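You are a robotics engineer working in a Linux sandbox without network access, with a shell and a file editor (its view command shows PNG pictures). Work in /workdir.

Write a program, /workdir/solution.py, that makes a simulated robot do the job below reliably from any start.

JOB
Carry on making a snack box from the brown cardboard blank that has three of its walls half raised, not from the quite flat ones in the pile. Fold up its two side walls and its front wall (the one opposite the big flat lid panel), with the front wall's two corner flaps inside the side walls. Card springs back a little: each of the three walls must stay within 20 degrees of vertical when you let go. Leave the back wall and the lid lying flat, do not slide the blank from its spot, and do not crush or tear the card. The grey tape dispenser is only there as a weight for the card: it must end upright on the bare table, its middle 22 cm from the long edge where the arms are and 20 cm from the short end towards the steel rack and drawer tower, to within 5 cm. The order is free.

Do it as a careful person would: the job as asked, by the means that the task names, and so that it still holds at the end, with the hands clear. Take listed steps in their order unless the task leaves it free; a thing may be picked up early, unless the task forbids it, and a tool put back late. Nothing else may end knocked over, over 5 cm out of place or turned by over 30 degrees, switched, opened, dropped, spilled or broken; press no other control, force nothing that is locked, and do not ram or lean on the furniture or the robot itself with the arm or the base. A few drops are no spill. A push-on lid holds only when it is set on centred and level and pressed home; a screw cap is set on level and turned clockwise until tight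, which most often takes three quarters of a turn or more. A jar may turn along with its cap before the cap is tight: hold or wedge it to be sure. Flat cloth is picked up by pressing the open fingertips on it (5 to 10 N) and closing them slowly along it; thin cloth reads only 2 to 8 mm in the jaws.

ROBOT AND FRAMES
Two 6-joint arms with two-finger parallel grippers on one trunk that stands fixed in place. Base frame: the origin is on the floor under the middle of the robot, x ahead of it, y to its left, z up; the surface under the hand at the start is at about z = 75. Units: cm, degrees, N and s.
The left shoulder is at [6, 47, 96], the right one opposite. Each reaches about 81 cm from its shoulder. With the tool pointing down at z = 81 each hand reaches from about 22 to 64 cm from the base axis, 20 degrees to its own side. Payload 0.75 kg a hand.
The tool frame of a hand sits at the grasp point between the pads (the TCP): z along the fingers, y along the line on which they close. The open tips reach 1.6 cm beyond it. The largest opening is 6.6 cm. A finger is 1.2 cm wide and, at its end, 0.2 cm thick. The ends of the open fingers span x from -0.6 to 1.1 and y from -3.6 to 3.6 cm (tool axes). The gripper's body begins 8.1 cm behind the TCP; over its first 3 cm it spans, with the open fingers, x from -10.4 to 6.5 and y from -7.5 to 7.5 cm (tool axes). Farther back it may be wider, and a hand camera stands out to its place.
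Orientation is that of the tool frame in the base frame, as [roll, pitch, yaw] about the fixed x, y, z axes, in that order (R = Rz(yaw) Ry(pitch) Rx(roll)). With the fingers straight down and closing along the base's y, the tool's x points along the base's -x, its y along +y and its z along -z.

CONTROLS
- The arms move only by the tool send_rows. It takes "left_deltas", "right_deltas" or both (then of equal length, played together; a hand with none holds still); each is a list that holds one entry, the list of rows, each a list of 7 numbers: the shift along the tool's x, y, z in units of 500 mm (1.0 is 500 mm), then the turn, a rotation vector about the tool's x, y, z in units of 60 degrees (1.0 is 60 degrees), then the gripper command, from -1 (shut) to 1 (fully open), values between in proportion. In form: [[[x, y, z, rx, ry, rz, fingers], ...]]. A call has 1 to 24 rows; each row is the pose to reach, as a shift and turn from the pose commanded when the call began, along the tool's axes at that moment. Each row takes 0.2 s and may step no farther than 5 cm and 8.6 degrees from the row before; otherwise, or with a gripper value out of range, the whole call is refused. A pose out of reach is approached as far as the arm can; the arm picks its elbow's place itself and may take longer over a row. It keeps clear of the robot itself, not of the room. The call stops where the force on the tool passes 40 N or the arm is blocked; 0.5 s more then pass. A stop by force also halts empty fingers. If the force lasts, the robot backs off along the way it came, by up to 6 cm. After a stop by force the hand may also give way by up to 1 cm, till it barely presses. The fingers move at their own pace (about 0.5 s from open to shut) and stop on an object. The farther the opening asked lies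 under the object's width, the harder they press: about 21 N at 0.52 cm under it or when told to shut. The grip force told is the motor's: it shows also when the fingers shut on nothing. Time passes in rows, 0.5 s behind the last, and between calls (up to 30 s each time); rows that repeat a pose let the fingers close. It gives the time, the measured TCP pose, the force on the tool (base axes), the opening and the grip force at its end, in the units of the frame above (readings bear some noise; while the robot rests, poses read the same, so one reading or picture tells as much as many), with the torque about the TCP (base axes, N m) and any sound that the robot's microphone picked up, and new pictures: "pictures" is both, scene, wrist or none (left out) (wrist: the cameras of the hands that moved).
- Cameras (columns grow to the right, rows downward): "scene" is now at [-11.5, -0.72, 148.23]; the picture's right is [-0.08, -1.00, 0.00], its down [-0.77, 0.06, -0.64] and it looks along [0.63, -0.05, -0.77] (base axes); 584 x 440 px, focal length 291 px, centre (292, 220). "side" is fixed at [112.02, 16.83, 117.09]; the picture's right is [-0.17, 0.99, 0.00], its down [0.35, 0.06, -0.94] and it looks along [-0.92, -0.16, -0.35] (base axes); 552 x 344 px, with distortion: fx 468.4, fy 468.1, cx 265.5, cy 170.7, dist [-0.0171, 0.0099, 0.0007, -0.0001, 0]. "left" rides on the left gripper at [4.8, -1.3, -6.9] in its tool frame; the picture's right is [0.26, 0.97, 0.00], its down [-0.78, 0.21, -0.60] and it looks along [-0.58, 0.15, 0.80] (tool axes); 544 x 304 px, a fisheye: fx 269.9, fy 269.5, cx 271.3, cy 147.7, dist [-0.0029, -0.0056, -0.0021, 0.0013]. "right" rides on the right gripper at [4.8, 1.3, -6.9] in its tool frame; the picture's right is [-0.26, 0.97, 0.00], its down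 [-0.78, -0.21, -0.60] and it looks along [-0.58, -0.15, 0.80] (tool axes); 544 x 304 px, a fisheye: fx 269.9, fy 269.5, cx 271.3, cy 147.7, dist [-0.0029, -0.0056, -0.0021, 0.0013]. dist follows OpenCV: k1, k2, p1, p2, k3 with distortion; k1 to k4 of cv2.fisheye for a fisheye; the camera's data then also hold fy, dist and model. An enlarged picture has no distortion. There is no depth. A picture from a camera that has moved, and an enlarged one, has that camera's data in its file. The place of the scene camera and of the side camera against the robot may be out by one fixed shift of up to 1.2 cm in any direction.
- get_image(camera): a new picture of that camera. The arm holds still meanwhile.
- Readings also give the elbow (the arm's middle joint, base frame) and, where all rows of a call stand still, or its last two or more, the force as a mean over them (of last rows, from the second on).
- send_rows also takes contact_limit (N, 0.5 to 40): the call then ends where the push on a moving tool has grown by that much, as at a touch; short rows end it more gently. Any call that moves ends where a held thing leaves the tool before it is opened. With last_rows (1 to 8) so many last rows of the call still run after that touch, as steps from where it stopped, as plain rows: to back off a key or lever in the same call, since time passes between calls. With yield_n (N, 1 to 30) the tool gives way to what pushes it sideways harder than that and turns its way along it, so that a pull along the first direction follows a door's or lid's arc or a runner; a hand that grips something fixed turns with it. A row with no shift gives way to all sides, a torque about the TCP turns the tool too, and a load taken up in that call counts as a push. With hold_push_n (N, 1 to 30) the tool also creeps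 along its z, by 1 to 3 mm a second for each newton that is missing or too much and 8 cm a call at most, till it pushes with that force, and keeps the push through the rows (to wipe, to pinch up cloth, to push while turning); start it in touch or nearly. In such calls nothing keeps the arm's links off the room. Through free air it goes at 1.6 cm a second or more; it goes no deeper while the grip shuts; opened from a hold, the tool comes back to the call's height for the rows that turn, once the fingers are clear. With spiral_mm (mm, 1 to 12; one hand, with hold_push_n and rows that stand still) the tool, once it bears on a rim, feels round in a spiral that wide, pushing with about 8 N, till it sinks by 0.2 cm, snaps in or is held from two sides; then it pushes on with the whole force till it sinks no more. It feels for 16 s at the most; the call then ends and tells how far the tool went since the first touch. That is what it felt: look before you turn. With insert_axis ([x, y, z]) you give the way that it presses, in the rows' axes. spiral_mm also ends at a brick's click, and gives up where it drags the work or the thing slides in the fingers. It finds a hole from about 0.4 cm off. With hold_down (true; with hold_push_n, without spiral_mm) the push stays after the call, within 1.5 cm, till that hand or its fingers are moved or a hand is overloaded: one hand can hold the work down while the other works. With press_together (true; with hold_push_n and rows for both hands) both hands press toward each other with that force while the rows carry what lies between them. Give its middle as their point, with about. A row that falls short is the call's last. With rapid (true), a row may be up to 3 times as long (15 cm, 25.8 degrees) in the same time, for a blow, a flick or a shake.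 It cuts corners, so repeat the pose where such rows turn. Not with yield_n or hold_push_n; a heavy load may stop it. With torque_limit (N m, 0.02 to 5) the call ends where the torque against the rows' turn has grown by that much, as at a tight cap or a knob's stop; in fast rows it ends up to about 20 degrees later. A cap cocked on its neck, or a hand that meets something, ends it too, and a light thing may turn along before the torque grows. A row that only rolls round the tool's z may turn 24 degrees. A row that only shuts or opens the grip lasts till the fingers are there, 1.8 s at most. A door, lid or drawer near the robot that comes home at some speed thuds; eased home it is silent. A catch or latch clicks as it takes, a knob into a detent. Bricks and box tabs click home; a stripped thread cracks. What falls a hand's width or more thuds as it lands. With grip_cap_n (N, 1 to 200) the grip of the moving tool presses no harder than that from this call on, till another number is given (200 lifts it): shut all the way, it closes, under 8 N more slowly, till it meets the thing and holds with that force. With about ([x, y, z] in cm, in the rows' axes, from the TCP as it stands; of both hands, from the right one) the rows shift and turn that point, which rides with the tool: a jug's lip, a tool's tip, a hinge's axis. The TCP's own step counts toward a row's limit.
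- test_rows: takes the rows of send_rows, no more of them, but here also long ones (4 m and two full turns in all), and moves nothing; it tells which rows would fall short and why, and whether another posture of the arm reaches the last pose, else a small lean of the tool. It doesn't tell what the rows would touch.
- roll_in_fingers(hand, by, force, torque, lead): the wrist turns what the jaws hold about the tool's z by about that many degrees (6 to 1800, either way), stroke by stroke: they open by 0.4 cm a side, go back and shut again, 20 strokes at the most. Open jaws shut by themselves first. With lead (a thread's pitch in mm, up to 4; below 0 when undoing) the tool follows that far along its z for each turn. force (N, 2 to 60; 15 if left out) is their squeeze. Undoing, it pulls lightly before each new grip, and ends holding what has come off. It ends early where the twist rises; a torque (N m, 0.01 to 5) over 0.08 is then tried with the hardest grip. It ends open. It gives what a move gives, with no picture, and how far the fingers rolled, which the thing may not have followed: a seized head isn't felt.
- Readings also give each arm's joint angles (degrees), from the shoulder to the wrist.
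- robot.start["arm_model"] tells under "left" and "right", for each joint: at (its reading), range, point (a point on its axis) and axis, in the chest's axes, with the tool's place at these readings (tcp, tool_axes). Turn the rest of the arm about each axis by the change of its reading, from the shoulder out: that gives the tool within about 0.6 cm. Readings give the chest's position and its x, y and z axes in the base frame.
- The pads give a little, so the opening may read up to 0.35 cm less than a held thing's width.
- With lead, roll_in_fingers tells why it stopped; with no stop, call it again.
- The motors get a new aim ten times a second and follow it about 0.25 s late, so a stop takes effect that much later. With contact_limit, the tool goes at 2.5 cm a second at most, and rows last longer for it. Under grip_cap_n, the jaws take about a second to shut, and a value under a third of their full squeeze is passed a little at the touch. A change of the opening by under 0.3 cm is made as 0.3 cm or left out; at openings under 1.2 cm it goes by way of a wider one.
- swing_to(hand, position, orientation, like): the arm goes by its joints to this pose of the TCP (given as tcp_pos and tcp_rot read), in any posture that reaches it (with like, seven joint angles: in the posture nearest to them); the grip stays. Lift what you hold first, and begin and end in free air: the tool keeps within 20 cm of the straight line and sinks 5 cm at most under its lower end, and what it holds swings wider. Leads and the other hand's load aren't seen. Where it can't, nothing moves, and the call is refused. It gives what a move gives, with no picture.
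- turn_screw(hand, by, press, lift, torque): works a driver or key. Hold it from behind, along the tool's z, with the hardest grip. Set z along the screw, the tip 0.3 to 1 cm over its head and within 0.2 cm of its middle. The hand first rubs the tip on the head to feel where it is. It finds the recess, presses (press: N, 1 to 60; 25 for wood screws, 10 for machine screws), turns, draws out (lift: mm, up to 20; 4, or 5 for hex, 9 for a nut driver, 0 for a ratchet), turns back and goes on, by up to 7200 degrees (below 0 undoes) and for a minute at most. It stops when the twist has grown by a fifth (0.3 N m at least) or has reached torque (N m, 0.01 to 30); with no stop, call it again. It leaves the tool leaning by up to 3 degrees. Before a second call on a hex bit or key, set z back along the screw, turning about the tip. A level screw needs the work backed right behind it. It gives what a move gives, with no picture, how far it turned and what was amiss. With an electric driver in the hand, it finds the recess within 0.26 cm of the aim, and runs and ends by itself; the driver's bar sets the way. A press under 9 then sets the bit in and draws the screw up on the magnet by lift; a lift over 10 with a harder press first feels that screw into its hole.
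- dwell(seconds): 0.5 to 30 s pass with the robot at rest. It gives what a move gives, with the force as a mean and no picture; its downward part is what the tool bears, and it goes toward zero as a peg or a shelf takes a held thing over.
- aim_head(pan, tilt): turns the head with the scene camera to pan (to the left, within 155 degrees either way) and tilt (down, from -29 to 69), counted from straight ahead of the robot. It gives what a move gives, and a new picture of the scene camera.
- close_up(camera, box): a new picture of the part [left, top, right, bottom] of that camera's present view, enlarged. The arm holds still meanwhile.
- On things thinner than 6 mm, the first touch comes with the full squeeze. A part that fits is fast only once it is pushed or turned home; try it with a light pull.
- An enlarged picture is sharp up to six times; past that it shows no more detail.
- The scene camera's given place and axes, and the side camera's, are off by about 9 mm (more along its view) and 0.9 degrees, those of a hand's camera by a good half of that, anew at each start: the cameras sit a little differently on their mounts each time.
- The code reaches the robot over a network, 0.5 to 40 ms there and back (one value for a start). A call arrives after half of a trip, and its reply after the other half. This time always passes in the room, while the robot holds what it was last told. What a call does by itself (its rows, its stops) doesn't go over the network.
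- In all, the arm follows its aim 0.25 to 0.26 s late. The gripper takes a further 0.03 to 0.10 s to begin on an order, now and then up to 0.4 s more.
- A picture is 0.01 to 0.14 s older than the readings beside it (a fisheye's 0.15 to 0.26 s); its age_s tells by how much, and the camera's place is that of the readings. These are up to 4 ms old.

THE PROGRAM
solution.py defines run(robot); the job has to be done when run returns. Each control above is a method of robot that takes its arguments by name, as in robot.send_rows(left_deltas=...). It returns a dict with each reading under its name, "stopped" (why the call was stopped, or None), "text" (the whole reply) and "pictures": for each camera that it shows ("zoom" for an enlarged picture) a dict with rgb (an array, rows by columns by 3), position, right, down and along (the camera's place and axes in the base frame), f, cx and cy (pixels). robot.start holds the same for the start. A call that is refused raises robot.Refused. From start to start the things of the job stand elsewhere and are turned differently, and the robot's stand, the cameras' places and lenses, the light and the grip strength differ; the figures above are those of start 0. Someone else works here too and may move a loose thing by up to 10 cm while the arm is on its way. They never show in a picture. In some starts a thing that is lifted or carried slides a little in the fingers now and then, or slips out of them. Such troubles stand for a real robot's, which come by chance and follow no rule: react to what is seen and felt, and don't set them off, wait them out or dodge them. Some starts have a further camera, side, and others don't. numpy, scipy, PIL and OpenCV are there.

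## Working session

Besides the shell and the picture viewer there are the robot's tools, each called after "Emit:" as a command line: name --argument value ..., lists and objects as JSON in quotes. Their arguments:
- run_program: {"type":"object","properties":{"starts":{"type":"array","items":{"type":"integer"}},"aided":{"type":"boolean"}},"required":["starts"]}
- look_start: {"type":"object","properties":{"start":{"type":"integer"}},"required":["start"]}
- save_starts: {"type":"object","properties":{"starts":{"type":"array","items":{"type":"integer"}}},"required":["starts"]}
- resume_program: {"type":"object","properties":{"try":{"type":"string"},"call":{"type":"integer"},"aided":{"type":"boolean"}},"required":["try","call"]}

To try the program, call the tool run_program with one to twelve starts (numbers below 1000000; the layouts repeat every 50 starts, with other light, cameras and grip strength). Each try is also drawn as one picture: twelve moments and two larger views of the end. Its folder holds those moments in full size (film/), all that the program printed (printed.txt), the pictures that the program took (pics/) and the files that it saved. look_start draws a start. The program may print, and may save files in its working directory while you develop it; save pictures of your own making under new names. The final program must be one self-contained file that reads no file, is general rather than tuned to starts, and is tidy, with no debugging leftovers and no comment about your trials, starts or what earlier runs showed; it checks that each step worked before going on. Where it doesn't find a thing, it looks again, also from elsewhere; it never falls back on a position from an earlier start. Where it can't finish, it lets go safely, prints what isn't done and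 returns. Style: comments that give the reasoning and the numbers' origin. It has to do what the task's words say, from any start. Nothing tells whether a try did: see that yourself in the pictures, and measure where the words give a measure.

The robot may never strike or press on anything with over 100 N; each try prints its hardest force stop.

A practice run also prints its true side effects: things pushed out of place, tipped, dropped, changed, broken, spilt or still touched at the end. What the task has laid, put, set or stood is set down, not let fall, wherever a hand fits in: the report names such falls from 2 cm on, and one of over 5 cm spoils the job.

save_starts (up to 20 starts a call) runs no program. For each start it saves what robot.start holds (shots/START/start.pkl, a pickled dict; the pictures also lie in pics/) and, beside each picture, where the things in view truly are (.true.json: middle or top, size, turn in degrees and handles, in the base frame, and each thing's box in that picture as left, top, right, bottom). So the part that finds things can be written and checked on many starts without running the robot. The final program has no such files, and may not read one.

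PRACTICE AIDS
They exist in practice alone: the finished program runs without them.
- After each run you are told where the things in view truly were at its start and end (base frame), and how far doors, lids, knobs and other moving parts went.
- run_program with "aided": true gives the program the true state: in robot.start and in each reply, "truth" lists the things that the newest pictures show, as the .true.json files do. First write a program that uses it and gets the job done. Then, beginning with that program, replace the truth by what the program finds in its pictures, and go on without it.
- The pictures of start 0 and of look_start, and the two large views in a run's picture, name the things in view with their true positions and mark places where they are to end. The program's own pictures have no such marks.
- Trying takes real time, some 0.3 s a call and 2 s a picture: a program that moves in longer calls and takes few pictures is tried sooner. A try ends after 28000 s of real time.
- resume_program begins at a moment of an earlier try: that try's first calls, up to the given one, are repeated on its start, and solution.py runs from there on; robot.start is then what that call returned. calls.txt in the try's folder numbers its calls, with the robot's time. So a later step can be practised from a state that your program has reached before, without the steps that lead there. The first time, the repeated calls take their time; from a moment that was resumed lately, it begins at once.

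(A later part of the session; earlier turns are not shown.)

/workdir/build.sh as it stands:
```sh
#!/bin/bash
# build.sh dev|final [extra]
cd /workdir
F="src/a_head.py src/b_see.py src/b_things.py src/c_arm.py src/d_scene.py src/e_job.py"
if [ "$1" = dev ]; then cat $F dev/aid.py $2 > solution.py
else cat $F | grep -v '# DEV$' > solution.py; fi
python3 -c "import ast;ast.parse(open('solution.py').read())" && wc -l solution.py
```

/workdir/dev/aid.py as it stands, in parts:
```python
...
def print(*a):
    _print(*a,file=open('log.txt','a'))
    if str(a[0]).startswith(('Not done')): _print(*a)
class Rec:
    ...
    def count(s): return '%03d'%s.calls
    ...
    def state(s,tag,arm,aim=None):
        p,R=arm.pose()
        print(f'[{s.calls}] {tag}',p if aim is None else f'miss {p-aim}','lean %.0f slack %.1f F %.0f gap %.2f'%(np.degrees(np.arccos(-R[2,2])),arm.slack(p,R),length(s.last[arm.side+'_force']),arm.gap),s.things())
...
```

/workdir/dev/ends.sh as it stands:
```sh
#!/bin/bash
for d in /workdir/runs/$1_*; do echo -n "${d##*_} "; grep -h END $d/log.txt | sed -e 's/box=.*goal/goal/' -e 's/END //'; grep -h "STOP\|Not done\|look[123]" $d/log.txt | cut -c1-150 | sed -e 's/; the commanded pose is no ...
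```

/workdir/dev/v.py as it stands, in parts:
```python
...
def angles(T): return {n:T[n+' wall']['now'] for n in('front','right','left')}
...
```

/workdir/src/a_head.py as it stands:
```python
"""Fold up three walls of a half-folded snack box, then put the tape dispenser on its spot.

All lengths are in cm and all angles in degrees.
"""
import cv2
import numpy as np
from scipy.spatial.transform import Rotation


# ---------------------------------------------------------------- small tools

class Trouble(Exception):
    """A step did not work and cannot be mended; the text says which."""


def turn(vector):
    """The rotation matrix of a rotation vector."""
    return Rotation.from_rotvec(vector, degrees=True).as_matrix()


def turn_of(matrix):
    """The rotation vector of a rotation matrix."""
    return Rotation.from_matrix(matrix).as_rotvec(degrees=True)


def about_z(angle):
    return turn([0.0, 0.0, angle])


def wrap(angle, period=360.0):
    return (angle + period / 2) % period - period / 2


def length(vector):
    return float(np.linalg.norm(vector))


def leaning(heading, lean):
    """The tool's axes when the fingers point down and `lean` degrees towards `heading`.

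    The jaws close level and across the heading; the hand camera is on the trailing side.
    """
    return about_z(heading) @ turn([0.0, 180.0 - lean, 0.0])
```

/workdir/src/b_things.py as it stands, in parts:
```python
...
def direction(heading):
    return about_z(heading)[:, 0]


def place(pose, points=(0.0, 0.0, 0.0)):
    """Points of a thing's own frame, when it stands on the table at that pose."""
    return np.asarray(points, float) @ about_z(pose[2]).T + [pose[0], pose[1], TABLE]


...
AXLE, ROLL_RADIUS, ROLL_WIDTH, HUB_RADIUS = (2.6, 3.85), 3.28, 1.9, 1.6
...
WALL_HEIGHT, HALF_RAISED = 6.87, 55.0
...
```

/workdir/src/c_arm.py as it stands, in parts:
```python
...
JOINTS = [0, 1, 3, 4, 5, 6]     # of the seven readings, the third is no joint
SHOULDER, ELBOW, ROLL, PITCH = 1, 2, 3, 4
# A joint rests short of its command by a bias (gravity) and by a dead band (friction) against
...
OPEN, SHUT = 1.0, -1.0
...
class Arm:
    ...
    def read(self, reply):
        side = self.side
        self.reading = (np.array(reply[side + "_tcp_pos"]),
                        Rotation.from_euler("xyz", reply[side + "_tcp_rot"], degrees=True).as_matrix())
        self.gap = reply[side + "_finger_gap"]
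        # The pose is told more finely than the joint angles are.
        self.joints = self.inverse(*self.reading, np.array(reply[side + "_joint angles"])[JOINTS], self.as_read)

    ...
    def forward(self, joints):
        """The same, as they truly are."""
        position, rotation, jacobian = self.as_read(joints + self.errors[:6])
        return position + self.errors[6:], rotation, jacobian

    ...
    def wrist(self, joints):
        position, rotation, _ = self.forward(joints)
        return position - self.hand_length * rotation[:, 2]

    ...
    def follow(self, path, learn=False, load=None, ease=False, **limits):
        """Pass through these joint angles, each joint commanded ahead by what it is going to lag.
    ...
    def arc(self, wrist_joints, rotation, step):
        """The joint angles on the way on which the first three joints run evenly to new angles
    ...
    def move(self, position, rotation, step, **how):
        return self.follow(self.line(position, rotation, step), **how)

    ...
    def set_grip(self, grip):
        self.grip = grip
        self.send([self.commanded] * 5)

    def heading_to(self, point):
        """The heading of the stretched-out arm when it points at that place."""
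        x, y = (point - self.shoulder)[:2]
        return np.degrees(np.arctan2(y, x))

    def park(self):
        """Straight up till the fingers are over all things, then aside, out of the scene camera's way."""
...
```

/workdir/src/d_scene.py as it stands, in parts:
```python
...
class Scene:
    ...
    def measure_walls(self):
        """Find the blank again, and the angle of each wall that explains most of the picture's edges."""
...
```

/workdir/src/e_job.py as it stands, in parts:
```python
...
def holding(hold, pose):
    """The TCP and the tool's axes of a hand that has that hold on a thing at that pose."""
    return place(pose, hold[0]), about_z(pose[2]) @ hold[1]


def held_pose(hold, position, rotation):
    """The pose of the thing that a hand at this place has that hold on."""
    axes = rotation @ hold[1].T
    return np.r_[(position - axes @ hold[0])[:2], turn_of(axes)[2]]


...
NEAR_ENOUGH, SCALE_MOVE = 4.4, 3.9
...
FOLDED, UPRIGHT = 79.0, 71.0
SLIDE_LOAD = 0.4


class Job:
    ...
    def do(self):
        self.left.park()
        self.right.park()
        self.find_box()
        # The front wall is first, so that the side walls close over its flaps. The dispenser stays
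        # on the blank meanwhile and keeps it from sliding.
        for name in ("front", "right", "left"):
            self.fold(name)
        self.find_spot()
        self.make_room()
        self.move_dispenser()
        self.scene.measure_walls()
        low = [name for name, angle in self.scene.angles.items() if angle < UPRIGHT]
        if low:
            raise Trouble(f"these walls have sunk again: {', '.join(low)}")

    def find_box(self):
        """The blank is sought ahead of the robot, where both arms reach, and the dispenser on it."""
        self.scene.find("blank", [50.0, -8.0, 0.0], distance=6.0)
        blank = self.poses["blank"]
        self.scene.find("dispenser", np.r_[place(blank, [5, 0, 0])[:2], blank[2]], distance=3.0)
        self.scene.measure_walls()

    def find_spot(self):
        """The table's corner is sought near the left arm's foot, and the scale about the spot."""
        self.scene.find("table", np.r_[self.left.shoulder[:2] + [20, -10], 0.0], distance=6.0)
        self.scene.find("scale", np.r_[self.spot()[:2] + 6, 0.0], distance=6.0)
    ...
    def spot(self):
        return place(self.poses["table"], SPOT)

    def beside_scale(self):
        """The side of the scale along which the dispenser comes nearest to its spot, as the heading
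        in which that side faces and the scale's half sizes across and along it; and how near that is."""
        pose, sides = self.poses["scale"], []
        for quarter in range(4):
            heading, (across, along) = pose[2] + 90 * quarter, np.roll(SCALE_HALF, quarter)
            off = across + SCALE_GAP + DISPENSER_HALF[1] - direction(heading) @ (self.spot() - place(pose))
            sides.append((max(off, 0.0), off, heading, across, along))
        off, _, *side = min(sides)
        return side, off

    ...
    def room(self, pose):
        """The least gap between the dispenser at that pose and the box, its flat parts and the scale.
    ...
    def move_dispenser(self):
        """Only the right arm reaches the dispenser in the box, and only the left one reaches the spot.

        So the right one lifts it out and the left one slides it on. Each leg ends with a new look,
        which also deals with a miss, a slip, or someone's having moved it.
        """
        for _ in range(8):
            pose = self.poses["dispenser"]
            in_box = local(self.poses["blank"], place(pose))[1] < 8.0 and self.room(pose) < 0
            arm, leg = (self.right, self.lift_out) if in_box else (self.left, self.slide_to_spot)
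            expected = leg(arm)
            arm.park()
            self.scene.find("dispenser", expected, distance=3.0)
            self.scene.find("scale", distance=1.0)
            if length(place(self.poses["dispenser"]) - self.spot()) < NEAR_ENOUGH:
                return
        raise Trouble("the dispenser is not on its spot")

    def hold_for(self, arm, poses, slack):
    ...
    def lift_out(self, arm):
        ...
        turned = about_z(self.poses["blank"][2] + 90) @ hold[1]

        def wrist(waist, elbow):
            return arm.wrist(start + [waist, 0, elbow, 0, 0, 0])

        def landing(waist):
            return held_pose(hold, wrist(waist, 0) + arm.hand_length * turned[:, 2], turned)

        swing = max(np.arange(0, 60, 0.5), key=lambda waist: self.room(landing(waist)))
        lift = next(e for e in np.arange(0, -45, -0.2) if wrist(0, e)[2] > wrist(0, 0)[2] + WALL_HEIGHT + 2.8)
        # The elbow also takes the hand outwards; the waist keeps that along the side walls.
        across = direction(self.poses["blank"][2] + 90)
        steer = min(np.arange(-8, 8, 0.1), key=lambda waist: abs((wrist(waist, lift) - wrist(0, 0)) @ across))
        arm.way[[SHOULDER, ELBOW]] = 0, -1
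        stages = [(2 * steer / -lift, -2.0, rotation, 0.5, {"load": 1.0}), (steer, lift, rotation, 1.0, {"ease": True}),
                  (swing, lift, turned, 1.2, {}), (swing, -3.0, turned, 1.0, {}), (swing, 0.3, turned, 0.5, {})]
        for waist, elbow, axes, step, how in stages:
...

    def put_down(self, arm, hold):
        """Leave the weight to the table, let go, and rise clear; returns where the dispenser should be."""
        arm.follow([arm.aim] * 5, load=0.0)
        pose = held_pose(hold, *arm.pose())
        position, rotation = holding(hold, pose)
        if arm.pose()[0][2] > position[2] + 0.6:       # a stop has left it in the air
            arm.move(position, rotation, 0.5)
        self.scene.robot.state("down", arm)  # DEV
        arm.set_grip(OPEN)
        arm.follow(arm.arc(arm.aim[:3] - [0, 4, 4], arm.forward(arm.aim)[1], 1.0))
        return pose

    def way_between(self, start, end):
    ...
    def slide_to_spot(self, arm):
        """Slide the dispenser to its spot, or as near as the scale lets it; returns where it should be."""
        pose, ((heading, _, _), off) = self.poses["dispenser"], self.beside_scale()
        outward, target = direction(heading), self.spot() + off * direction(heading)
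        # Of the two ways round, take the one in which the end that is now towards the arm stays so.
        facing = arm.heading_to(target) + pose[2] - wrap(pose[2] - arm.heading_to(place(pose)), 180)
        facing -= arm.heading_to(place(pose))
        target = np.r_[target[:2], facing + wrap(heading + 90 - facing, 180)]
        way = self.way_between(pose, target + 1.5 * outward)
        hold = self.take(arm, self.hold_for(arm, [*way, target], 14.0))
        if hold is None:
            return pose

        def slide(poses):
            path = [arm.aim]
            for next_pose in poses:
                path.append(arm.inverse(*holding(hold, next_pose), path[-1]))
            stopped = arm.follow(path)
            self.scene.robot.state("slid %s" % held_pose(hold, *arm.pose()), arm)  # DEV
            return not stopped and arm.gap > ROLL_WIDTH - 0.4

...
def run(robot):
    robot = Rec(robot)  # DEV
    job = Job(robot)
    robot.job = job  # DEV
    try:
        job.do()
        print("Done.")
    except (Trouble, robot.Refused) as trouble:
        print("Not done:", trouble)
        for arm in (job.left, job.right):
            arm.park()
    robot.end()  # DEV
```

```bash
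cd /workdir && cp -r src /tmp/src_before_tidy && python3 - <<'EOF'
import re
p='src/e_job.py'; s=open(p).read()
def rep(a,b):
    global s
    assert s.count(a)==1,(s.count(a),a)
    s=s.replace(a,b)
rep('''SLIDE_LOAD = 0.4
''','''# The part of the dispenser's weight that the hand bears while it slides it: enough to ease the
# table's friction, too little to lift it.
SLIDE_LOAD = 0.4
''')
rep('''        self.move_dispenser()
        self.scene.measure_walls()
        low = [name for name, angle in self.scene.angles.items() if angle < UPRIGHT]
        if low:
            raise Trouble(f"these walls have sunk again: {', '.join(low)}")
''','''        self.move_dispenser()
        self.scene.measure_walls()

    def undone(self):
        """What the job still lacks, by the newest pictures."""
        lacking = [f"the {name} wall is not upright" for name, angle in self.scene.angles.items() if angle < UPRIGHT]
        return lacking + ([] if self.on_spot() else ["the dispenser is not on its spot"])

    def withdraw(self):
        """Take the hands away; one that is stopped on its way at least opens."""
        for arm in (self.left, self.right):
            try:
                arm.park()
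            except Trouble:
                arm.set_grip(OPEN)
''')
rep('''    def beside_scale(self):''','''    def on_spot(self):
        return "table" in self.poses and length(place(self.poses["dispenser"]) - self.spot()) < NEAR_ENOUGH

    def beside_scale(self):''')
rep('''            if length(place(self.poses["dispenser"]) - self.spot()) < NEAR_ENOUGH:
                return
        raise Trouble("the dispenser is not on its spot")
''','''            if self.on_spot():
                return
''')
a=s.index('        swing = max(np.arange(0, 60, 0.5)')
b=s.index('    def put_down(')
s=s[:a]+'''        def carry(waist, elbow, axes, step, **how):
            """False if the dispenser slips out, or if the arm is stopped three times."""
            for _ in range(3):
                stopped = arm.holds() and arm.follow(arm.arc(start[:3] + [waist, 0, elbow], axes, step), **how)
                if not stopped:
                    self.scene.robot.state("stage", arm)  # DEV
                    return arm.holds()
            return False

        swing = max(np.arange(0, 60, 0.5), key=lambda waist: self.room(landing(waist)))
        # It is to pass 2.8 cm over the walls, since it may hang askew or slide a little in the fingers.
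        lift = min(np.arange(0, -45, -0.2), key=lambda elbow: max(WALL_HEIGHT + 2.8 - rise(wrist(0, elbow)), 0))
        # The elbow also takes the hand outwards; the waist keeps that along the side walls.
        across = direction(self.poses["blank"][2] + 90)
        steer = min(np.arange(-8, 8, 0.1), key=lambda waist: abs((wrist(waist, lift) - wrist(0, 0)) @ across))
        arm.way[[SHOULDER, ELBOW]] = 0, -1
        up = (carry(2 * steer / -lift, -2.0, rotation, 0.5, load=1.0) and carry(steer, lift, rotation, 1.0, ease=True)
              and rise(arm.wrist(arm.joints)) > WALL_HEIGHT + 0.5)
        if not (up and carry(swing, lift, turned, 1.2)):        # back to where it was, for a new try
            if up:
                carry(steer, lift, rotation, 1.2)
            swing, turned = 0.0, rotation
        carry(swing, -3.0, turned, 1.0)
        carry(swing, 0.3, turned, 0.5)
        return self.put_down(arm, hold)

'''+s[b:]
rep('''        def landing(waist):''','''        def rise(point):
            return point[2] - wrist(0, 0)[2]

        def landing(waist):''')
rep('''        arm.follow([arm.aim] * 5, load=0.0)
        pose = held_pose(hold, *arm.pose())
        position, rotation = holding(hold, pose)
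        if arm.pose()[0][2] > position[2] + 0.6:       # a stop has left it in the air
            arm.move(position, rotation, 0.5)
        self.scene.robot.state("down", arm)  # DEV
        arm.set_grip(OPEN)
        arm.follow(arm.arc(arm.aim[:3] - [0, 4, 4], arm.forward(arm.aim)[1], 1.0))
        return pose
''','''        arm.follow([arm.aim] * 5, load=0.0)
        pose = held_pose(hold, *arm.pose())
        position, rotation = holding(hold, pose)
        if arm.holds() and arm.pose()[0][2] > position[2] + 0.6:       # a stop has left it in the air
            arm.move(position, rotation, 0.5)
        self.scene.robot.state("down", arm)  # DEV
        arm.set_grip(OPEN)
        arm.follow(arm.arc(arm.aim[:3] - [0, 4, 4], arm.forward(arm.aim)[1], 1.0))
        return pose
''')
rep('''        facing = arm.heading_to(target) + pose[2] - wrap(pose[2] - arm.heading_to(place(pose)), 180)
        facing -= arm.heading_to(place(pose))
''','''        facing = arm.heading_to(target) + 180 * round((pose[2] - arm.heading_to(place(pose))) / 180)
''')
rep("return not stopped and arm.gap > ROLL_WIDTH - 0.4","return not stopped and arm.holds()")
rep('''        job.do()
        print("Done.")
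    except (Trouble, robot.Refused) as trouble:
        print("Not done:", trouble)
        for arm in (job.left, job.right):
            arm.park()
''','''        job.do()
    except (Trouble, robot.Refused) as trouble:
        print(f"Stopped: {trouble}.")
        job.withdraw()
    undone = job.undone()
    print(f"Not done: {'; '.join(undone)}." if undone else "Done.")
''')
open(p,'w').write(s)
p='src/c_arm.py'; s=open(p).read()
rep("SHOULDER, ELBOW, ROLL, PITCH = 1, 2, 3, 4","SHOULDER, ELBOW, PITCH = 1, 2, 4")
rep('''    def heading_to(self, point):''','''    def holds(self):
        """Whether the tape roll is still between the shut fingers; the pads give by less than 0.4 cm."""
        return self.gap > ROLL_WIDTH - 0.4

    def heading_to(self, point):''')
open(p,'w').write(s)
EOF
sed -i "s/startswith(('Not done'))/startswith(('Not done','Stopped'))/" dev/aid.py
./build.sh dev; sed -n '/def lift_out/,/def way_between/p' src/e_job.py
```

```text
1245 solution.py
    def lift_out(self, arm):
        """Lift the dispenser over the walls and put it down before the box; returns where it should be.

        At this reach the shoulder is too weak for it. So the elbow alone lifts and lowers it, and the
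        waist alone swings it, while the hand turns it to the heading that suits the left arm.
        """
        pose = self.poses["dispenser"]
        hold = self.take(arm, self.hold_for(arm, [pose], 8.0))
        if hold is None:
            return pose
        start, rotation = arm.aim, arm.pose()[1]
        turned = about_z(self.poses["blank"][2] + 90) @ hold[1]

        def wrist(waist, elbow):
            return arm.wrist(start + [waist, 0, elbow, 0, 0, 0])

        def rise(point):
            return point[2] - wrist(0, 0)[2]

        def landing(waist):
            return held_pose(hold, wrist(waist, 0) + arm.hand_length * turned[:, 2], turned)

        def carry(waist, elbow, axes, step, **how):
            """False if the dispenser slips out, or if the arm is stopped three times."""
            for _ in range(3):
                stopped = arm.holds() and arm.follow(arm.arc(start[:3] + [waist, 0, elbow], axes, step), **how)
                if not stopped:
                    self.scene.robot.state("stage", arm)  # DEV
                    return arm.holds()
            return False

        swing = max(np.arange(0, 60, 0.5), key=lambda waist: self.room(landing(waist)))
        # It is to pass 2.8 cm over the walls, since it may hang askew or slide a little in the fingers.
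        lift = min(np.arange(0, -45, -0.2), key=lambda elbow: max(WALL_HEIGHT + 2.8 - rise(wrist(0, elbow)), 0))
        # The elbow also takes the hand outwards; the waist keeps that along the side walls.
        across = direction(self.poses["blank"][2] + 90)
        steer = min(np.arange(-8, 8, 0.1), key=lambda waist: abs((wrist(waist, lift) - wrist(0, 0)) @ across))
        arm.way[[SHOULDER, ELBOW]] = 0, -1
        up = (carry(2 * steer / -lift, -2.0, rotation, 0.5, load=1.0) and carry(steer, lift, rotation, 1.0, ease=True)
              and rise(arm.wrist(arm.joints)) > WALL_HEIGHT + 0.5)
        if not (up and carry(swing, lift, turned, 1.2)):        # back to where it was, for a new try
            if up:
                carry(steer, lift, rotation, 1.2)
            swing, turned = 0.0, rotation
        carry(swing, -3.0, turned, 1.0)
        carry(swing, 0.3, turned, 0.5)
        return self.put_down(arm, hold)

    def put_down(self, arm, hold):
        """Leave the weight to the table, let go, and rise clear; returns where the dispenser should be."""
        arm.follow([arm.aim] * 5, load=0.0)
        pose = held_pose(hold, *arm.pose())
        position, rotation = holding(hold, pose)
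        if arm.holds() and arm.pose()[0][2] > position[2] + 0.6:       # a stop has left it in the air
            arm.move(position, rotation, 0.5)
        self.scene.robot.state("down", arm)  # DEV
        arm.set_grip(OPEN)
        arm.follow(arm.arc(arm.aim[:3] - [0, 4, 4], arm.forward(arm.aim)[1], 1.0))
        return pose

    def way_between(self, start, end):
```

Emit:
run_program --starts '[24]' --aided true

```text
start 24: the program ran to its end; ended at 229 s after 129 calls; force stops 0; side effects: none; picture: runs/024_start24/film.png
truly, at the start (base frame, cm): left wall middle [53.0, 4.9, 77.7], turned to 54.9 degrees (shut 90.0, open 0.0); right wall middle [53.0, -14.9, 77.7], turned to 54.8 degrees (shut 90.0, open 0.0); front wall middle [45.0, -5.0, 77.9], turned to 54.8 degrees (shut 90.0, open 0.0); tape dispenser middle [59.0, -5.0, 78.7], turned 0.0 degrees; packing table's front top [43.0, 7.0, 75.0], turned -90.0 degrees; front right corner flap middle [47.4, -12.8, 79.6], turned to 90.0 degrees (shut 90.0, open 0.0); front right locking tongue middle [49.5, -15.5, 78.6], turned to -0.0 degrees (shut 25.0, open 0.0); back right locking tongue middle [56.5, -15.5, 78.6], turned to -0.0 degrees (shut 25.0, open 0.0); front left corner flap middle [47.4, 2.8, 79.6], turned to 90.0 degrees (shut 90.0, open 0.0); half-folded box middle [53.0, -5.0, 75.0], turned 180.0 degrees; kitchen scale tare button middle [47.3, 19.5, 76.9], slid to -0.0 (shut 0.0, open 0.2); front left locking tongue middle [49.5, 5.5, 78.6], turned to -0.0 degrees (shut 25.0, open 0.0); back right corner flap middle [62.3, -15.5, 75.1], turned to 0.1 degrees (shut 90.0, open 0.0); back left locking tongue middle [56.5, 5.5, 78.6], turned to -0.0 degrees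 (shut 25.0, open 0.0); back wall middle [62.5, -5.0, 75.0], turned to 0.0 degrees (shut 90.0, open 0.0); kitchen scale middle [55.9, 25.0, 75.9], turned -90.0 degrees
truly, at the end (base frame, cm): left wall middle [53.0, 3.4, 78.3], turned to 80.8 degrees (shut 90.0, open 0.0); right wall middle [53.0, -13.7, 78.3], turned to 79.5 degrees (shut 90.0, open 0.0); front wall middle [46.4, -5.2, 78.5], turned to 80.4 degrees (shut 90.0, open 0.0); tape dispenser middle [49.2, 17.4, 78.6], turned 165.0 degrees; packing table's front top [43.0, 7.0, 75.0], turned -90.0 degrees; kitchen scale tare button middle [46.8, 24.8, 76.9], slid to -0.0 (shut 0.0, open 0.2); kitchen scale middle [56.4, 28.0, 75.9], turned -104.0 degrees; front right locking tongue middle [49.5, -14.0, 79.4], turned to -0.0 degrees (shut 25.0, open 0.0); front right corner flap middle [49.3, -13.0, 79.0], turned to 90.0 degrees (shut 90.0, open 0.0); back right locking tongue middle [56.5, -13.9, 79.4], turned to -0.0 degrees (shut 25.0, open 0.0)
truly, parts that move: left wall turns from 90 (shut) to 0 (open) degrees: 54.9 at the start, 54.8 to 90.6 on the way, 80.8 at the end; right wall turns from 90 (shut) to 0 (open) degrees: 54.8 at the start, 54.8 to 89.4 on the way, 79.5 at the end; front wall turns from 90 (shut) to 0 (open) degrees: 54.8 at the start, 54.8 to 89.2 on the way, 80.4 at the end; front right corner flap turns from 90 (shut) to 0 (open) degrees: 90 at the start, 90 to 90 on the way, 90 at the end; front right locking tongue turns from 25 (shut) to 0 (open) degrees: -0 at the start, -0 to -0 on the way, -0 at the end; back right locking tongue turns from 25 (shut) to 0 (open) degrees: -0 at the start, -0 to -0 on the way, -0 at the end; front left corner flap turns from 90 (shut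) to 0 (open) degrees: 90 at the start, 90 to 90.4 on the way, 90.4 at the end; kitchen scale tare button slides from 0 (shut) to 2 (open) mm: -0 at the start, -0 to -0 on the way, -0 at the end
```

```bash
cd /workdir && dev/ends.sh 024
```

```text
start24 t=227 calls 129 stops 0 Fmax 29 pitch 20 seen [81.0, 80.0, 81.0] F=80.4 R=79.5 L=80.8 goal 3.69 scale 3.04/-14 box 0.10
```

Emit:
run_program --starts '[109,82,61,79,57,60,64,67,68,73,78,83]' --aided true

```text
start 109: the program ran to its end; ended at 195 s after 115 calls; force stops 0; side effects: none; picture: runs/025_start109/film.png
truly, at the start (base frame, cm): left wall middle [53.0, 4.9, 77.7], turned to 54.9 degrees (shut 90.0, open 0.0); right wall middle [53.0, -14.9, 77.7], turned to 54.9 degrees (shut 90.0, open 0.0); front wall middle [45.0, -5.0, 77.9], turned to 55.0 degrees (shut 90.0, open 0.0); tape dispenser middle [59.0, -5.0, 78.7], turned 0.0 degrees; packing table's front top [43.0, 7.0, 75.0], turned -90.0 degrees; front left corner flap middle [47.4, 2.8, 79.6], turned to 90.0 degrees (shut 90.0, open 0.0); kitchen scale tare button middle [55.7, 19.5, 76.9], slid to -0.0 (shut 0.0, open 0.2); back left locking tongue middle [56.5, 5.5, 78.6], turned to -0.0 degrees (shut 25.0, open 0.0); front right corner flap middle [47.4, -12.8, 79.6], turned to 90.0 degrees (shut 90.0, open 0.0); front right locking tongue middle [49.5, -15.5, 78.6], turned to -0.0 degrees (shut 25.0, open 0.0); half-folded box middle [53.0, -5.0, 75.0], turned 180.0 degrees; back left corner flap middle [62.3, 5.5, 75.1], turned to 0.1 degrees (shut 90.0, open 0.0); kitchen scale middle [64.3, 25.0, 75.9], turned -90.0 degrees; back right locking tongue middle [56.5, -15.5, 78.6], turned to -0.0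 degrees (shut 25.0, open 0.0); back wall middle [62.5, -5.0, 75.0], turned to 0.0 degrees (shut 90.0, open 0.0); left lid skirt middle [71.7, 5.5, 75.0], turned to 0.0 degrees (shut 90.0, open 0.0)
truly, at the end (base frame, cm): left wall middle [53.0, 3.6, 78.3], turned to 81.5 degrees (shut 90.0, open 0.0); right wall middle [53.1, -13.5, 78.3], turned to 79.5 degrees (shut 90.0, open 0.0); front wall middle [46.5, -4.9, 78.5], turned to 80.3 degrees (shut 90.0, open 0.0); tape dispenser middle [49.4, 20.7, 78.6], turned 89.0 degrees; packing table's front top [43.0, 7.0, 75.0], turned -90.0 degrees; front right locking tongue middle [49.6, -13.7, 79.4], turned to -0.0 degrees (shut 25.0, open 0.0); front right corner flap middle [49.4, -12.7, 79.0], turned to 90.0 degrees (shut 90.0, open 0.0); kitchen scale tare button middle [55.7, 19.5, 76.9], slid to -0.0 (shut 0.0, open 0.2); back right locking tongue middle [56.6, -13.7, 79.4], turned to -0.0 degrees (shut 25.0, open 0.0)
truly, parts that move: left wall turns from 90 (shut) to 0 (open) degrees: 54.9 at the start, 54.9 to 90.8 on the way, 81.5 at the end; right wall turns from 90 (shut) to 0 (open) degrees: 54.9 at the start, 54.9 to 89.4 on the way, 79.5 at the end; front wall turns from 90 (shut) to 0 (open) degrees: 55 at the start, 55 to 89.1 on the way, 80.3 at the end; front left corner flap turns from 90 (shut) to 0 (open) degrees: 90 at the start, 90 to 92.2 on the way, 92.1 at the end; kitchen scale tare button slides from 0 (shut) to 2 (open) mm: -0 at the start, -0 to -0 on the way, -0 at the end; back left locking tongue turns from 25 (shut) to 0 (open) degrees: -0 at the start, -0 to -0 on the way, -0 at the end; front right corner flap turns from 90 (shut) to 0 (open) degrees: 90 at the start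, 90 to 90 on the way, 90 at the end; front right locking tongue turns from 25 (shut) to 0 (open) degrees: -0 at the start, -0 to -0 on the way, -0 at the end

start 82: the program ran to its end; ended at 170 s after 102 calls; force stops 0; side effects: none; picture: runs/025_start82/film.png
truly, at the start (base frame, cm): left wall middle [53.0, -0.1, 77.7], turned to 54.9 degrees (shut 90.0, open 0.0); right wall middle [53.0, -19.9, 77.7], turned to 54.9 degrees (shut 90.0, open 0.0); front wall middle [45.0, -10.0, 77.9], turned to 55.0 degrees (shut 90.0, open 0.0); tape dispenser middle [59.0, -10.0, 78.7], turned 0.0 degrees; packing table's front top [43.0, 2.0, 75.0], turned -90.0 degrees; front right corner flap middle [47.4, -17.8, 79.6], turned to 90.0 degrees (shut 90.0, open 0.0); front right locking tongue middle [49.5, -20.5, 78.6], turned to -0.0 degrees (shut 25.0, open 0.0); back right locking tongue middle [56.5, -20.5, 78.6], turned to -0.0 degrees (shut 25.0, open 0.0); front left corner flap middle [47.4, -2.2, 79.6], turned to 90.0 degrees (shut 90.0, open 0.0); back right corner flap middle [62.3, -20.5, 75.1], turned to 0.1 degrees (shut 90.0, open 0.0); kitchen scale tare button middle [55.0, 14.5, 76.9], slid to -0.0 (shut 0.0, open 0.2); half-folded box middle [53.0, -10.0, 75.0], turned 180.0 degrees; back left locking tongue middle [56.5, 0.5, 78.6], turned to -0.0 degrees (shut 25.0, open 0.0); back wall middle [62.5, -10.0, 75.0], turned to 0.0 degrees (shut 90.0, open 0.0); right lid skirt middle [71.7, -20.5, 75.0], turned to 0.0 degrees (shut 90.0, open 0.0); kitchen scale middle [63.6, 20.0, 75.9], turned -90.0 degrees
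truly, at the end (base frame, cm): left wall middle [53.0, -1.4, 78.3], turned to 79.5 degrees (shut 90.0, open 0.0); right wall middle [53.0, -18.5, 78.3], turned to 80.7 degrees (shut 90.0, open 0.0); front wall middle [46.5, -10.0, 78.5], turned to 80.7 degrees (shut 90.0, open 0.0); tape dispenser middle [49.4, 15.7, 78.6], turned 91.0 degrees; packing table's front top [43.0, 2.0, 75.0], turned -90.0 degrees; front right locking tongue middle [49.5, -18.7, 79.4], turned to -0.0 degrees (shut 25.0, open 0.0); front right corner flap middle [49.3, -17.8, 79.0], turned to 90.0 degrees (shut 90.0, open 0.0); back right locking tongue middle [56.5, -18.7, 79.4], turned to -0.0 degrees (shut 25.0, open 0.0); kitchen scale tare button middle [55.0, 14.5, 76.9], slid to -0.0 (shut 0.0, open 0.2); kitchen scale middle [63.6, 20.0, 75.9], turned -90.0 degrees; back right corner flap middle [62.3, -20.5, 75.1], turned to 0.0 degrees (shut 90.0, open 0.0); half-folded box middle [53.0, -10.0, 75.0], turned 180.0 degrees
truly, parts that move: left wall turns from 90 (shut) to 0 (open) degrees: 54.9 at the start, 54.9 to 89.2 on the way, 79.5 at the end; right wall turns from 90 (shut) to 0 (open) degrees: 54.9 at the start, 54.9 to 89.8 on the way, 80.7 at the end; front wall turns from 90 (shut) to 0 (open) degrees: 55 at the start, 55 to 89 on the way, 80.7 at the end; front right corner flap turns from 90 (shut) to 0 (open) degrees: 90 at the start, 90 to 90 on the way, 90 at the end; front right locking tongue turns from 25 (shut) to 0 (open) degrees: -0 at the start, -0 to -0 on the way, -0 at the end; back right locking tongue turns from 25 (shut) to 0 (open) degrees: -0 at the start, -0 to -0 on the way, -0 at the end; front left corner flap turns from 90 (shut) to 0 (open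) degrees: 90 at the start, 90 to 90 on the way, 90 at the end; back right corner flap turns from 90 (shut) to 0 (open) degrees: 0.1 at the start, 0 to 0.1 on the way, 0 at the end

start 61: the program ran to its end; ended at 171 s after 105 calls; force stops 0; side effects: none; picture: runs/025_start61/film.png
truly, at the start (base frame, cm): left wall middle [48.0, -5.1, 77.7], turned to 54.9 degrees (shut 90.0, open 0.0); right wall middle [48.0, -24.9, 77.7], turned to 54.9 degrees (shut 90.0, open 0.0); front wall middle [40.0, -15.0, 77.9], turned to 55.0 degrees (shut 90.0, open 0.0); tape dispenser middle [54.0, -15.0, 78.7], turned 0.0 degrees; packing table's front top [38.0, -3.0, 75.0], turned -90.0 degrees; front left locking tongue middle [44.5, -4.5, 78.6], turned to -0.0 degrees (shut 25.0, open 0.0); front left corner flap middle [42.4, -7.2, 79.6], turned to 90.0 degrees (shut 90.0, open 0.0); back left locking tongue middle [51.5, -4.5, 78.6], turned to -0.0 degrees (shut 25.0, open 0.0); kitchen scale tare button middle [55.4, 16.1, 76.9], slid to -0.0 (shut 0.0, open 0.2); front right locking tongue middle [44.5, -25.5, 78.6], turned to -0.0 degrees (shut 25.0, open 0.0); front right corner flap middle [42.4, -22.8, 79.6], turned to 90.0 degrees (shut 90.0, open 0.0); back right locking tongue middle [51.5, -25.5, 78.6], turned to -0.0 degrees (shut 25.0, open 0.0); back left corner flap middle [57.3, -4.5, 75.1], turned to 0.1 degrees (shut 90.0, open 0.0); back right corner flap middle [57.3, -25.5, 75.1], turned to 0.1 degrees (shut 90.0, open 0.0); half-folded box middle [48.0, -15.0, 75.0], turned -180.0 degrees; kitchen scale middle [64.0, 21.6, 75.9], turned -90.0 degrees
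truly, at the end (base frame, cm): left wall middle [48.0, -6.6, 78.3], turned to 81.2 degrees (shut 90.0, open 0.0); right wall middle [47.9, -23.6, 78.3], turned to 81.3 degrees (shut 90.0, open 0.0); front wall middle [41.4, -15.1, 78.5], turned to 81.0 degrees (shut 90.0, open 0.0); tape dispenser middle [45.3, 10.9, 78.6], turned 91.0 degrees; packing table's front top [38.0, -3.0, 75.0], turned -90.0 degrees; front right locking tongue middle [44.4, -23.7, 79.4], turned to -0.0 degrees (shut 25.0, open 0.0); front right corner flap middle [44.3, -22.9, 79.0], turned to 90.0 degrees (shut 90.0, open 0.0); back right locking tongue middle [51.4, -23.7, 79.4], turned to -0.0 degrees (shut 25.0, open 0.0); half-folded box middle [48.0, -15.1, 75.0], turned 180.0 degrees; back right corner flap middle [57.3, -25.6, 75.1], turned to 0.0 degrees (shut 90.0, open 0.0); front left corner flap middle [44.3, -7.2, 79.0], turned to 90.0 degrees (shut 90.0, open 0.0); front left locking tongue middle [44.5, -6.4, 79.4], turned to -0.0 degrees (shut 25.0, open 0.0); kitchen scale tare button middle [55.4, 16.1, 76.9], slid to -0.0 (shut 0.0, open 0.2); back left locking tongue middle [51.5, -6.4, 79.4], turned to -0.0 degrees (shut 25.0, open 0.0)
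truly, parts that move: left wall turns from 90 (shut) to 0 (open) degrees: 54.9 at the start, 54.9 to 90.2 on the way, 81.2 at the end; right wall turns from 90 (shut) to 0 (open) degrees: 54.9 at the start, 54.9 to 89.6 on the way, 81.3 at the end; front wall turns from 90 (shut) to 0 (open) degrees: 55 at the start, 55 to 89.4 on the way, 81 at the end; front left locking tongue turns from 25 (shut) to 0 (open) degrees: -0 at the start, -0 to -0 on the way, -0 at the end; front left corner flap turns from 90 (shut) to 0 (open) degrees: 90 at the start, 90 to 90 on the way, 90 at the end; back left locking tongue turns from 25 (shut) to 0 (open) degrees: -0 at the start, -0 to -0 on the way, -0 at the end; kitchen scale tare button slides from 0 (shut) to 2 (open) mm: -0 at the start, -0 to -0 on the way, -0 at the end; front right locking tongue turns from 25 (shut) to 0 (open) degrees: -0 at the start, -0 to -0 on the way, -0 at the end

start 79: the program ran to its end; ended at 221 s after 134 calls; force stops 0; side effects: none; picture: runs/025_start79/film.png
truly, at the start (base frame, cm): left wall middle [48.0, -5.1, 77.7], turned to 54.9 degrees (shut 90.0, open 0.0); right wall middle [48.0, -24.9, 77.7], turned to 54.8 degrees (shut 90.0, open 0.0); front wall middle [40.0, -15.0, 77.9], turned to 54.9 degrees (shut 90.0, open 0.0); tape dispenser middle [54.0, -15.0, 78.7], turned 0.0 degrees; packing table's front top [38.0, -3.0, 75.0], turned -90.0 degrees; kitchen scale tare button middle [41.1, 9.5, 76.9], slid to -0.0 (shut 0.0, open 0.2); front left corner flap middle [42.4, -7.2, 79.6], turned to 90.0 degrees (shut 90.0, open 0.0); front right corner flap middle [42.4, -22.8, 79.6], turned to 90.0 degrees (shut 90.0, open 0.0); front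 left locking tongue middle [44.5, -4.5, 78.6], turned to -0.0 degrees (shut 25.0, open 0.0); front right locking tongue middle [44.5, -25.5, 78.6], turned to -0.0 degrees (shut 25.0, open 0.0); back right locking tongue middle [51.5, -25.5, 78.6], turned to -0.0 degrees (shut 25.0, open 0.0); kitchen scale middle [49.7, 15.0, 75.9], turned -90.0 degrees; back left locking tongue middle [51.5, -4.5, 78.6], turned to -0.0 degrees (shut 25.0, open 0.0); half-folded box middle [48.0, -15.0, 75.0], turned 180.0 degrees; back right corner flap middle [57.3, -25.5, 75.1], turned to 0.0 degrees (shut 90.0, open 0.0); back left corner flap middle [57.3, -4.5, 75.0], turned to 0.0 degrees (shut 90.0, open 0.0)
truly, at the end (base frame, cm): left wall middle [48.0, -6.5, 78.3], turned to 81.7 degrees (shut 90.0, open 0.0); right wall middle [48.0, -23.6, 78.3], turned to 79.8 degrees (shut 90.0, open 0.0); front wall middle [41.5, -15.0, 78.5], turned to 82.5 degrees (shut 90.0, open 0.0); tape dispenser middle [44.1, 7.8, 78.6], turned 165.0 degrees; packing table's front top [38.0, -3.0, 75.0], turned -90.0 degrees; front right locking tongue middle [44.5, -23.8, 79.4], turned to -0.0 degrees (shut 25.0, open 0.0); front right corner flap middle [44.4, -22.8, 78.9], turned to 90.0 degrees (shut 90.0, open 0.0); kitchen scale tare button middle [40.6, 15.2, 76.9], slid to -0.0 (shut 0.0, open 0.2); back right locking tongue middle [51.5, -23.8, 79.4], turned to -0.0 degrees (shut 25.0, open 0.0); kitchen scale middle [50.4, 18.2, 75.9], turned -106.0 degrees; back right corner flap middle [57.3, -25.5, 75.1], turned to 0.0 degrees (shut 90.0, open 0.0); half-folded box middle [48.0, -15.0, 75.1], turned 180.0 degrees; front left corner flap middle [44.4, -7.3, 78.9], turned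 to 93.0 degrees (shut 90.0, open 0.0); front left locking tongue middle [44.5, -6.4, 79.4], turned to -0.0 degrees (shut 25.0, open 0.0); back wall middle [57.5, -15.0, 75.1], turned to -0.0 degrees (shut 90.0, open 0.0); back left locking tongue middle [51.5, -6.4, 79.4], turned to -0.0 degrees (shut 25.0, open 0.0)
truly, parts that move: left wall turns from 90 (shut) to 0 (open) degrees: 54.9 at the start, 54.8 to 90.6 on the way, 81.7 at the end; right wall turns from 90 (shut) to 0 (open) degrees: 54.8 at the start, 54.7 to 89 on the way, 79.8 at the end; front wall turns from 90 (shut) to 0 (open) degrees: 54.9 at the start, 54.9 to 90.3 on the way, 82.5 at the end; kitchen scale tare button slides from 0 (shut) to 2 (open) mm: -0 at the start, -0 to -0 on the way, -0 at the end; front left corner flap turns from 90 (shut) to 0 (open) degrees: 90 at the start, 90 to 93 on the way, 93 at the end; front right corner flap turns from 90 (shut) to 0 (open) degrees: 90 at the start, 90 to 90 on the way, 90 at the end; front left locking tongue turns from 25 (shut) to 0 (open) degrees: -0 at the start, -0 to -0 on the way, -0 at the end; front right locking tongue turns from 25 (shut) to 0 (open) degrees: -0 at the start, -0 to -0 on the way, -0 at the end

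start 57: the program ran to its end; ended at 172 s after 102 calls; force stops 0; side effects: none; picture: runs/025_start57/film.png
truly, at the start (base frame, cm): left wall middle [48.0, -0.1, 77.7], turned to 54.9 degrees (shut 90.0, open 0.0); right wall middle [48.0, -19.9, 77.7], turned to 54.9 degrees (shut 90.0, open 0.0); front wall middle [40.0, -10.0, 77.9], turned to 55.0 degrees (shut 90.0, open 0.0); tape dispenser middle [54.0, -10.0, 78.7], turned 0.0 degrees; packing table's front top [38.0, 2.0, 75.0], turned -90.0 degrees; front left corner flap middle [42.4, -2.2, 79.6], turned to 90.0 degrees (shut 90.0, open 0.0); front left locking tongue middle [44.5, 0.5, 78.6], turned to -0.0 degrees (shut 25.0, open 0.0); front right corner flap middle [42.4, -17.8, 79.6], turned to 90.0 degrees (shut 90.0, open 0.0); front right locking tongue middle [44.5, -20.5, 78.6], turned to -0.0 degrees (shut 25.0, open 0.0); back right locking tongue middle [51.5, -20.5, 78.6], turned to -0.0 degrees (shut 25.0, open 0.0); back left locking tongue middle [51.5, 0.5, 78.6], turned to -0.0 degrees (shut 25.0, open 0.0); kitchen scale tare button middle [52.6, 14.5, 76.9], slid to -0.0 (shut 0.0, open 0.2); half-folded box middle [48.0, -10.0, 75.0], turned -180.0 degrees; back right corner flap middle [57.3, -20.5, 75.1], turned to 0.1 degrees (shut 90.0, open 0.0); back left corner flap middle [57.3, 0.5, 75.1], turned to 0.1 degrees (shut 90.0, open 0.0); back wall middle [57.5, -10.0, 75.0], turned to 0.0 degrees (shut 90.0, open 0.0)
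truly, at the end (base frame, cm): left wall middle [48.1, -1.5, 78.3], turned to 81.8 degrees (shut 90.0, open 0.0); right wall middle [48.0, -18.5, 78.3], turned to 80.7 degrees (shut 90.0, open 0.0); front wall middle [41.5, -9.9, 78.5], turned to 80.8 degrees (shut 90.0, open 0.0); tape dispenser middle [44.8, 16.0, 78.6], turned 91.0 degrees; packing table's front top [38.0, 2.0, 75.0], turned -90.0 degrees; front right locking tongue middle [44.5, -18.7, 79.4], turned to -0.0 degrees (shut 25.0, open 0.0); front right corner flap middle [44.4, -17.8, 79.0], turned to 90.0 degrees (shut 90.0, open 0.0); back right locking tongue middle [51.5, -18.7, 79.4], turned to -0.0 degrees (shut 25.0, open 0.0); kitchen scale tare button middle [52.6, 14.5, 76.9], slid to -0.0 (shut 0.0, open 0.2); back right corner flap middle [57.4, -20.5, 75.1], turned to 0.0 degrees (shut 90.0, open 0.0); half-folded box middle [48.1, -10.0, 75.1], turned 180.0 degrees; kitchen scale middle [61.2, 20.0, 75.9], turned -90.0 degrees
truly, parts that move: left wall turns from 90 (shut) to 0 (open) degrees: 54.9 at the start, 54.9 to 90.9 on the way, 81.8 at the end; right wall turns from 90 (shut) to 0 (open) degrees: 54.9 at the start, 54.9 to 90 on the way, 80.7 at the end; front wall turns from 90 (shut) to 0 (open) degrees: 55 at the start, 55 to 89.4 on the way, 80.8 at the end; front left corner flap turns from 90 (shut) to 0 (open) degrees: 90 at the start, 90 to 91.9 on the way, 91.9 at the end; front left locking tongue turns from 25 (shut) to 0 (open) degrees: -0 at the start, -0 to -0 on the way, -0 at the end; front right corner flap turns from 90 (shut) to 0 (open) degrees: 90 at the start, 90 to 90 on the way, 90 at the end; front right locking tongue turns from 25 (shut) to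 0 (open) degrees: -0 at the start, -0 to -0 on the way, -0 at the end; back right locking tongue turns from 25 (shut) to 0 (open) degrees: -0 at the start, -0 to -0 on the way, -0 at the end

start 60: the program ran to its end; ended at 166 s after 99 calls; force stops 0; side effects: none; picture: runs/025_start60/film.png
truly, at the start (base frame, cm): left wall middle [48.0, -0.1, 77.7], turned to 54.9 degrees (shut 90.0, open 0.0); right wall middle [48.0, -19.9, 77.7], turned to 54.9 degrees (shut 90.0, open 0.0); front wall middle [40.0, -10.0, 77.9], turned to 55.0 degrees (shut 90.0, open 0.0); tape dispenser middle [54.0, -10.0, 78.7], turned 0.0 degrees; packing table's front top [38.0, 2.0, 75.0], turned -90.0 degrees; front right corner flap middle [42.4, -17.8, 79.6], turned to 90.0 degrees (shut 90.0, open 0.0); front right locking tongue middle [44.5, -20.5, 78.6], turned to -0.0 degrees (shut 25.0, open 0.0); front left corner flap middle [42.4, -2.2, 79.6], turned to 90.0 degrees (shut 90.0, open 0.0); front left locking tongue middle [44.5, 0.5, 78.6], turned to -0.0 degrees (shut 25.0, open 0.0); back right locking tongue middle [51.5, -20.5, 78.6], turned to -0.0 degrees (shut 25.0, open 0.0); kitchen scale tare button middle [50.5, 14.5, 76.9], slid to -0.0 (shut 0.0, open 0.2); back left locking tongue middle [51.5, 0.5, 78.6], turned to -0.0 degrees (shut 25.0, open 0.0); half-folded box middle [48.0, -10.0, 75.0], turned -180.0 degrees; back right corner flap middle [57.3, -20.5, 75.1], turned to 0.1 degrees (shut 90.0, open 0.0); back left corner flap middle [57.3, 0.5, 75.1], turned to 0.1 degrees (shut 90.0, open 0.0); back wall middle [57.5, -10.0, 75.0], turned to 0.0 degrees (shut 90.0, open 0.0)
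truly, at the end (base frame, cm): left wall middle [48.0, -1.6, 78.3], turned to 81.6 degrees (shut 90.0, open 0.0); right wall middle [48.0, -18.6, 78.3], turned to 80.9 degrees (shut 90.0, open 0.0); front wall middle [41.4, -10.0, 78.5], turned to 81.3 degrees (shut 90.0, open 0.0); tape dispenser middle [44.5, 15.9, 78.6], turned 88.0 degrees; packing table's front top [38.0, 2.0, 75.0], turned -90.0 degrees; front right locking tongue middle [44.5, -18.7, 79.4], turned to -0.0 degrees (shut 25.0, open 0.0); front right corner flap middle [44.3, -17.9, 78.9], turned to 90.0 degrees (shut 90.0, open 0.0); back right locking tongue middle [51.5, -18.8, 79.4], turned to -0.0 degrees (shut 25.0, open 0.0); kitchen scale tare button middle [50.5, 14.5, 76.9], slid to -0.0 (shut 0.0, open 0.2); back right corner flap middle [57.3, -20.6, 75.1], turned to 0.0 degrees (shut 90.0, open 0.0); kitchen scale middle [59.1, 20.0, 75.9], turned -90.0 degrees; half-folded box middle [48.0, -10.1, 75.0], turned 180.0 degrees
truly, parts that move: left wall turns from 90 (shut) to 0 (open) degrees: 54.9 at the start, 54.9 to 90.5 on the way, 81.6 at the end; right wall turns from 90 (shut) to 0 (open) degrees: 54.9 at the start, 54.9 to 89.9 on the way, 80.9 at the end; front wall turns from 90 (shut) to 0 (open) degrees: 55 at the start, 55 to 90.1 on the way, 81.3 at the end; front right corner flap turns from 90 (shut) to 0 (open) degrees: 90 at the start, 90 to 90 on the way, 90 at the end; front right locking tongue turns from 25 (shut) to 0 (open) degrees: -0 at the start, -0 to -0 on the way, -0 at the end; front left corner flap turns from 90 (shut) to 0 (open) degrees: 90 at the start, 90 to 90.6 on the way, 90.6 at the end; front left locking tongue turns from 25 (shut)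 to 0 (open) degrees: -0 at the start, -0 to -0 on the way, -0 at the end; back right locking tongue turns from 25 (shut) to 0 (open) degrees: -0 at the start, -0 to -0 on the way, -0 at the end

start 64: the program ran to its end; ended at 217 s after 130 calls; force stops 0; side effects: none; picture: runs/025_start64/film.png
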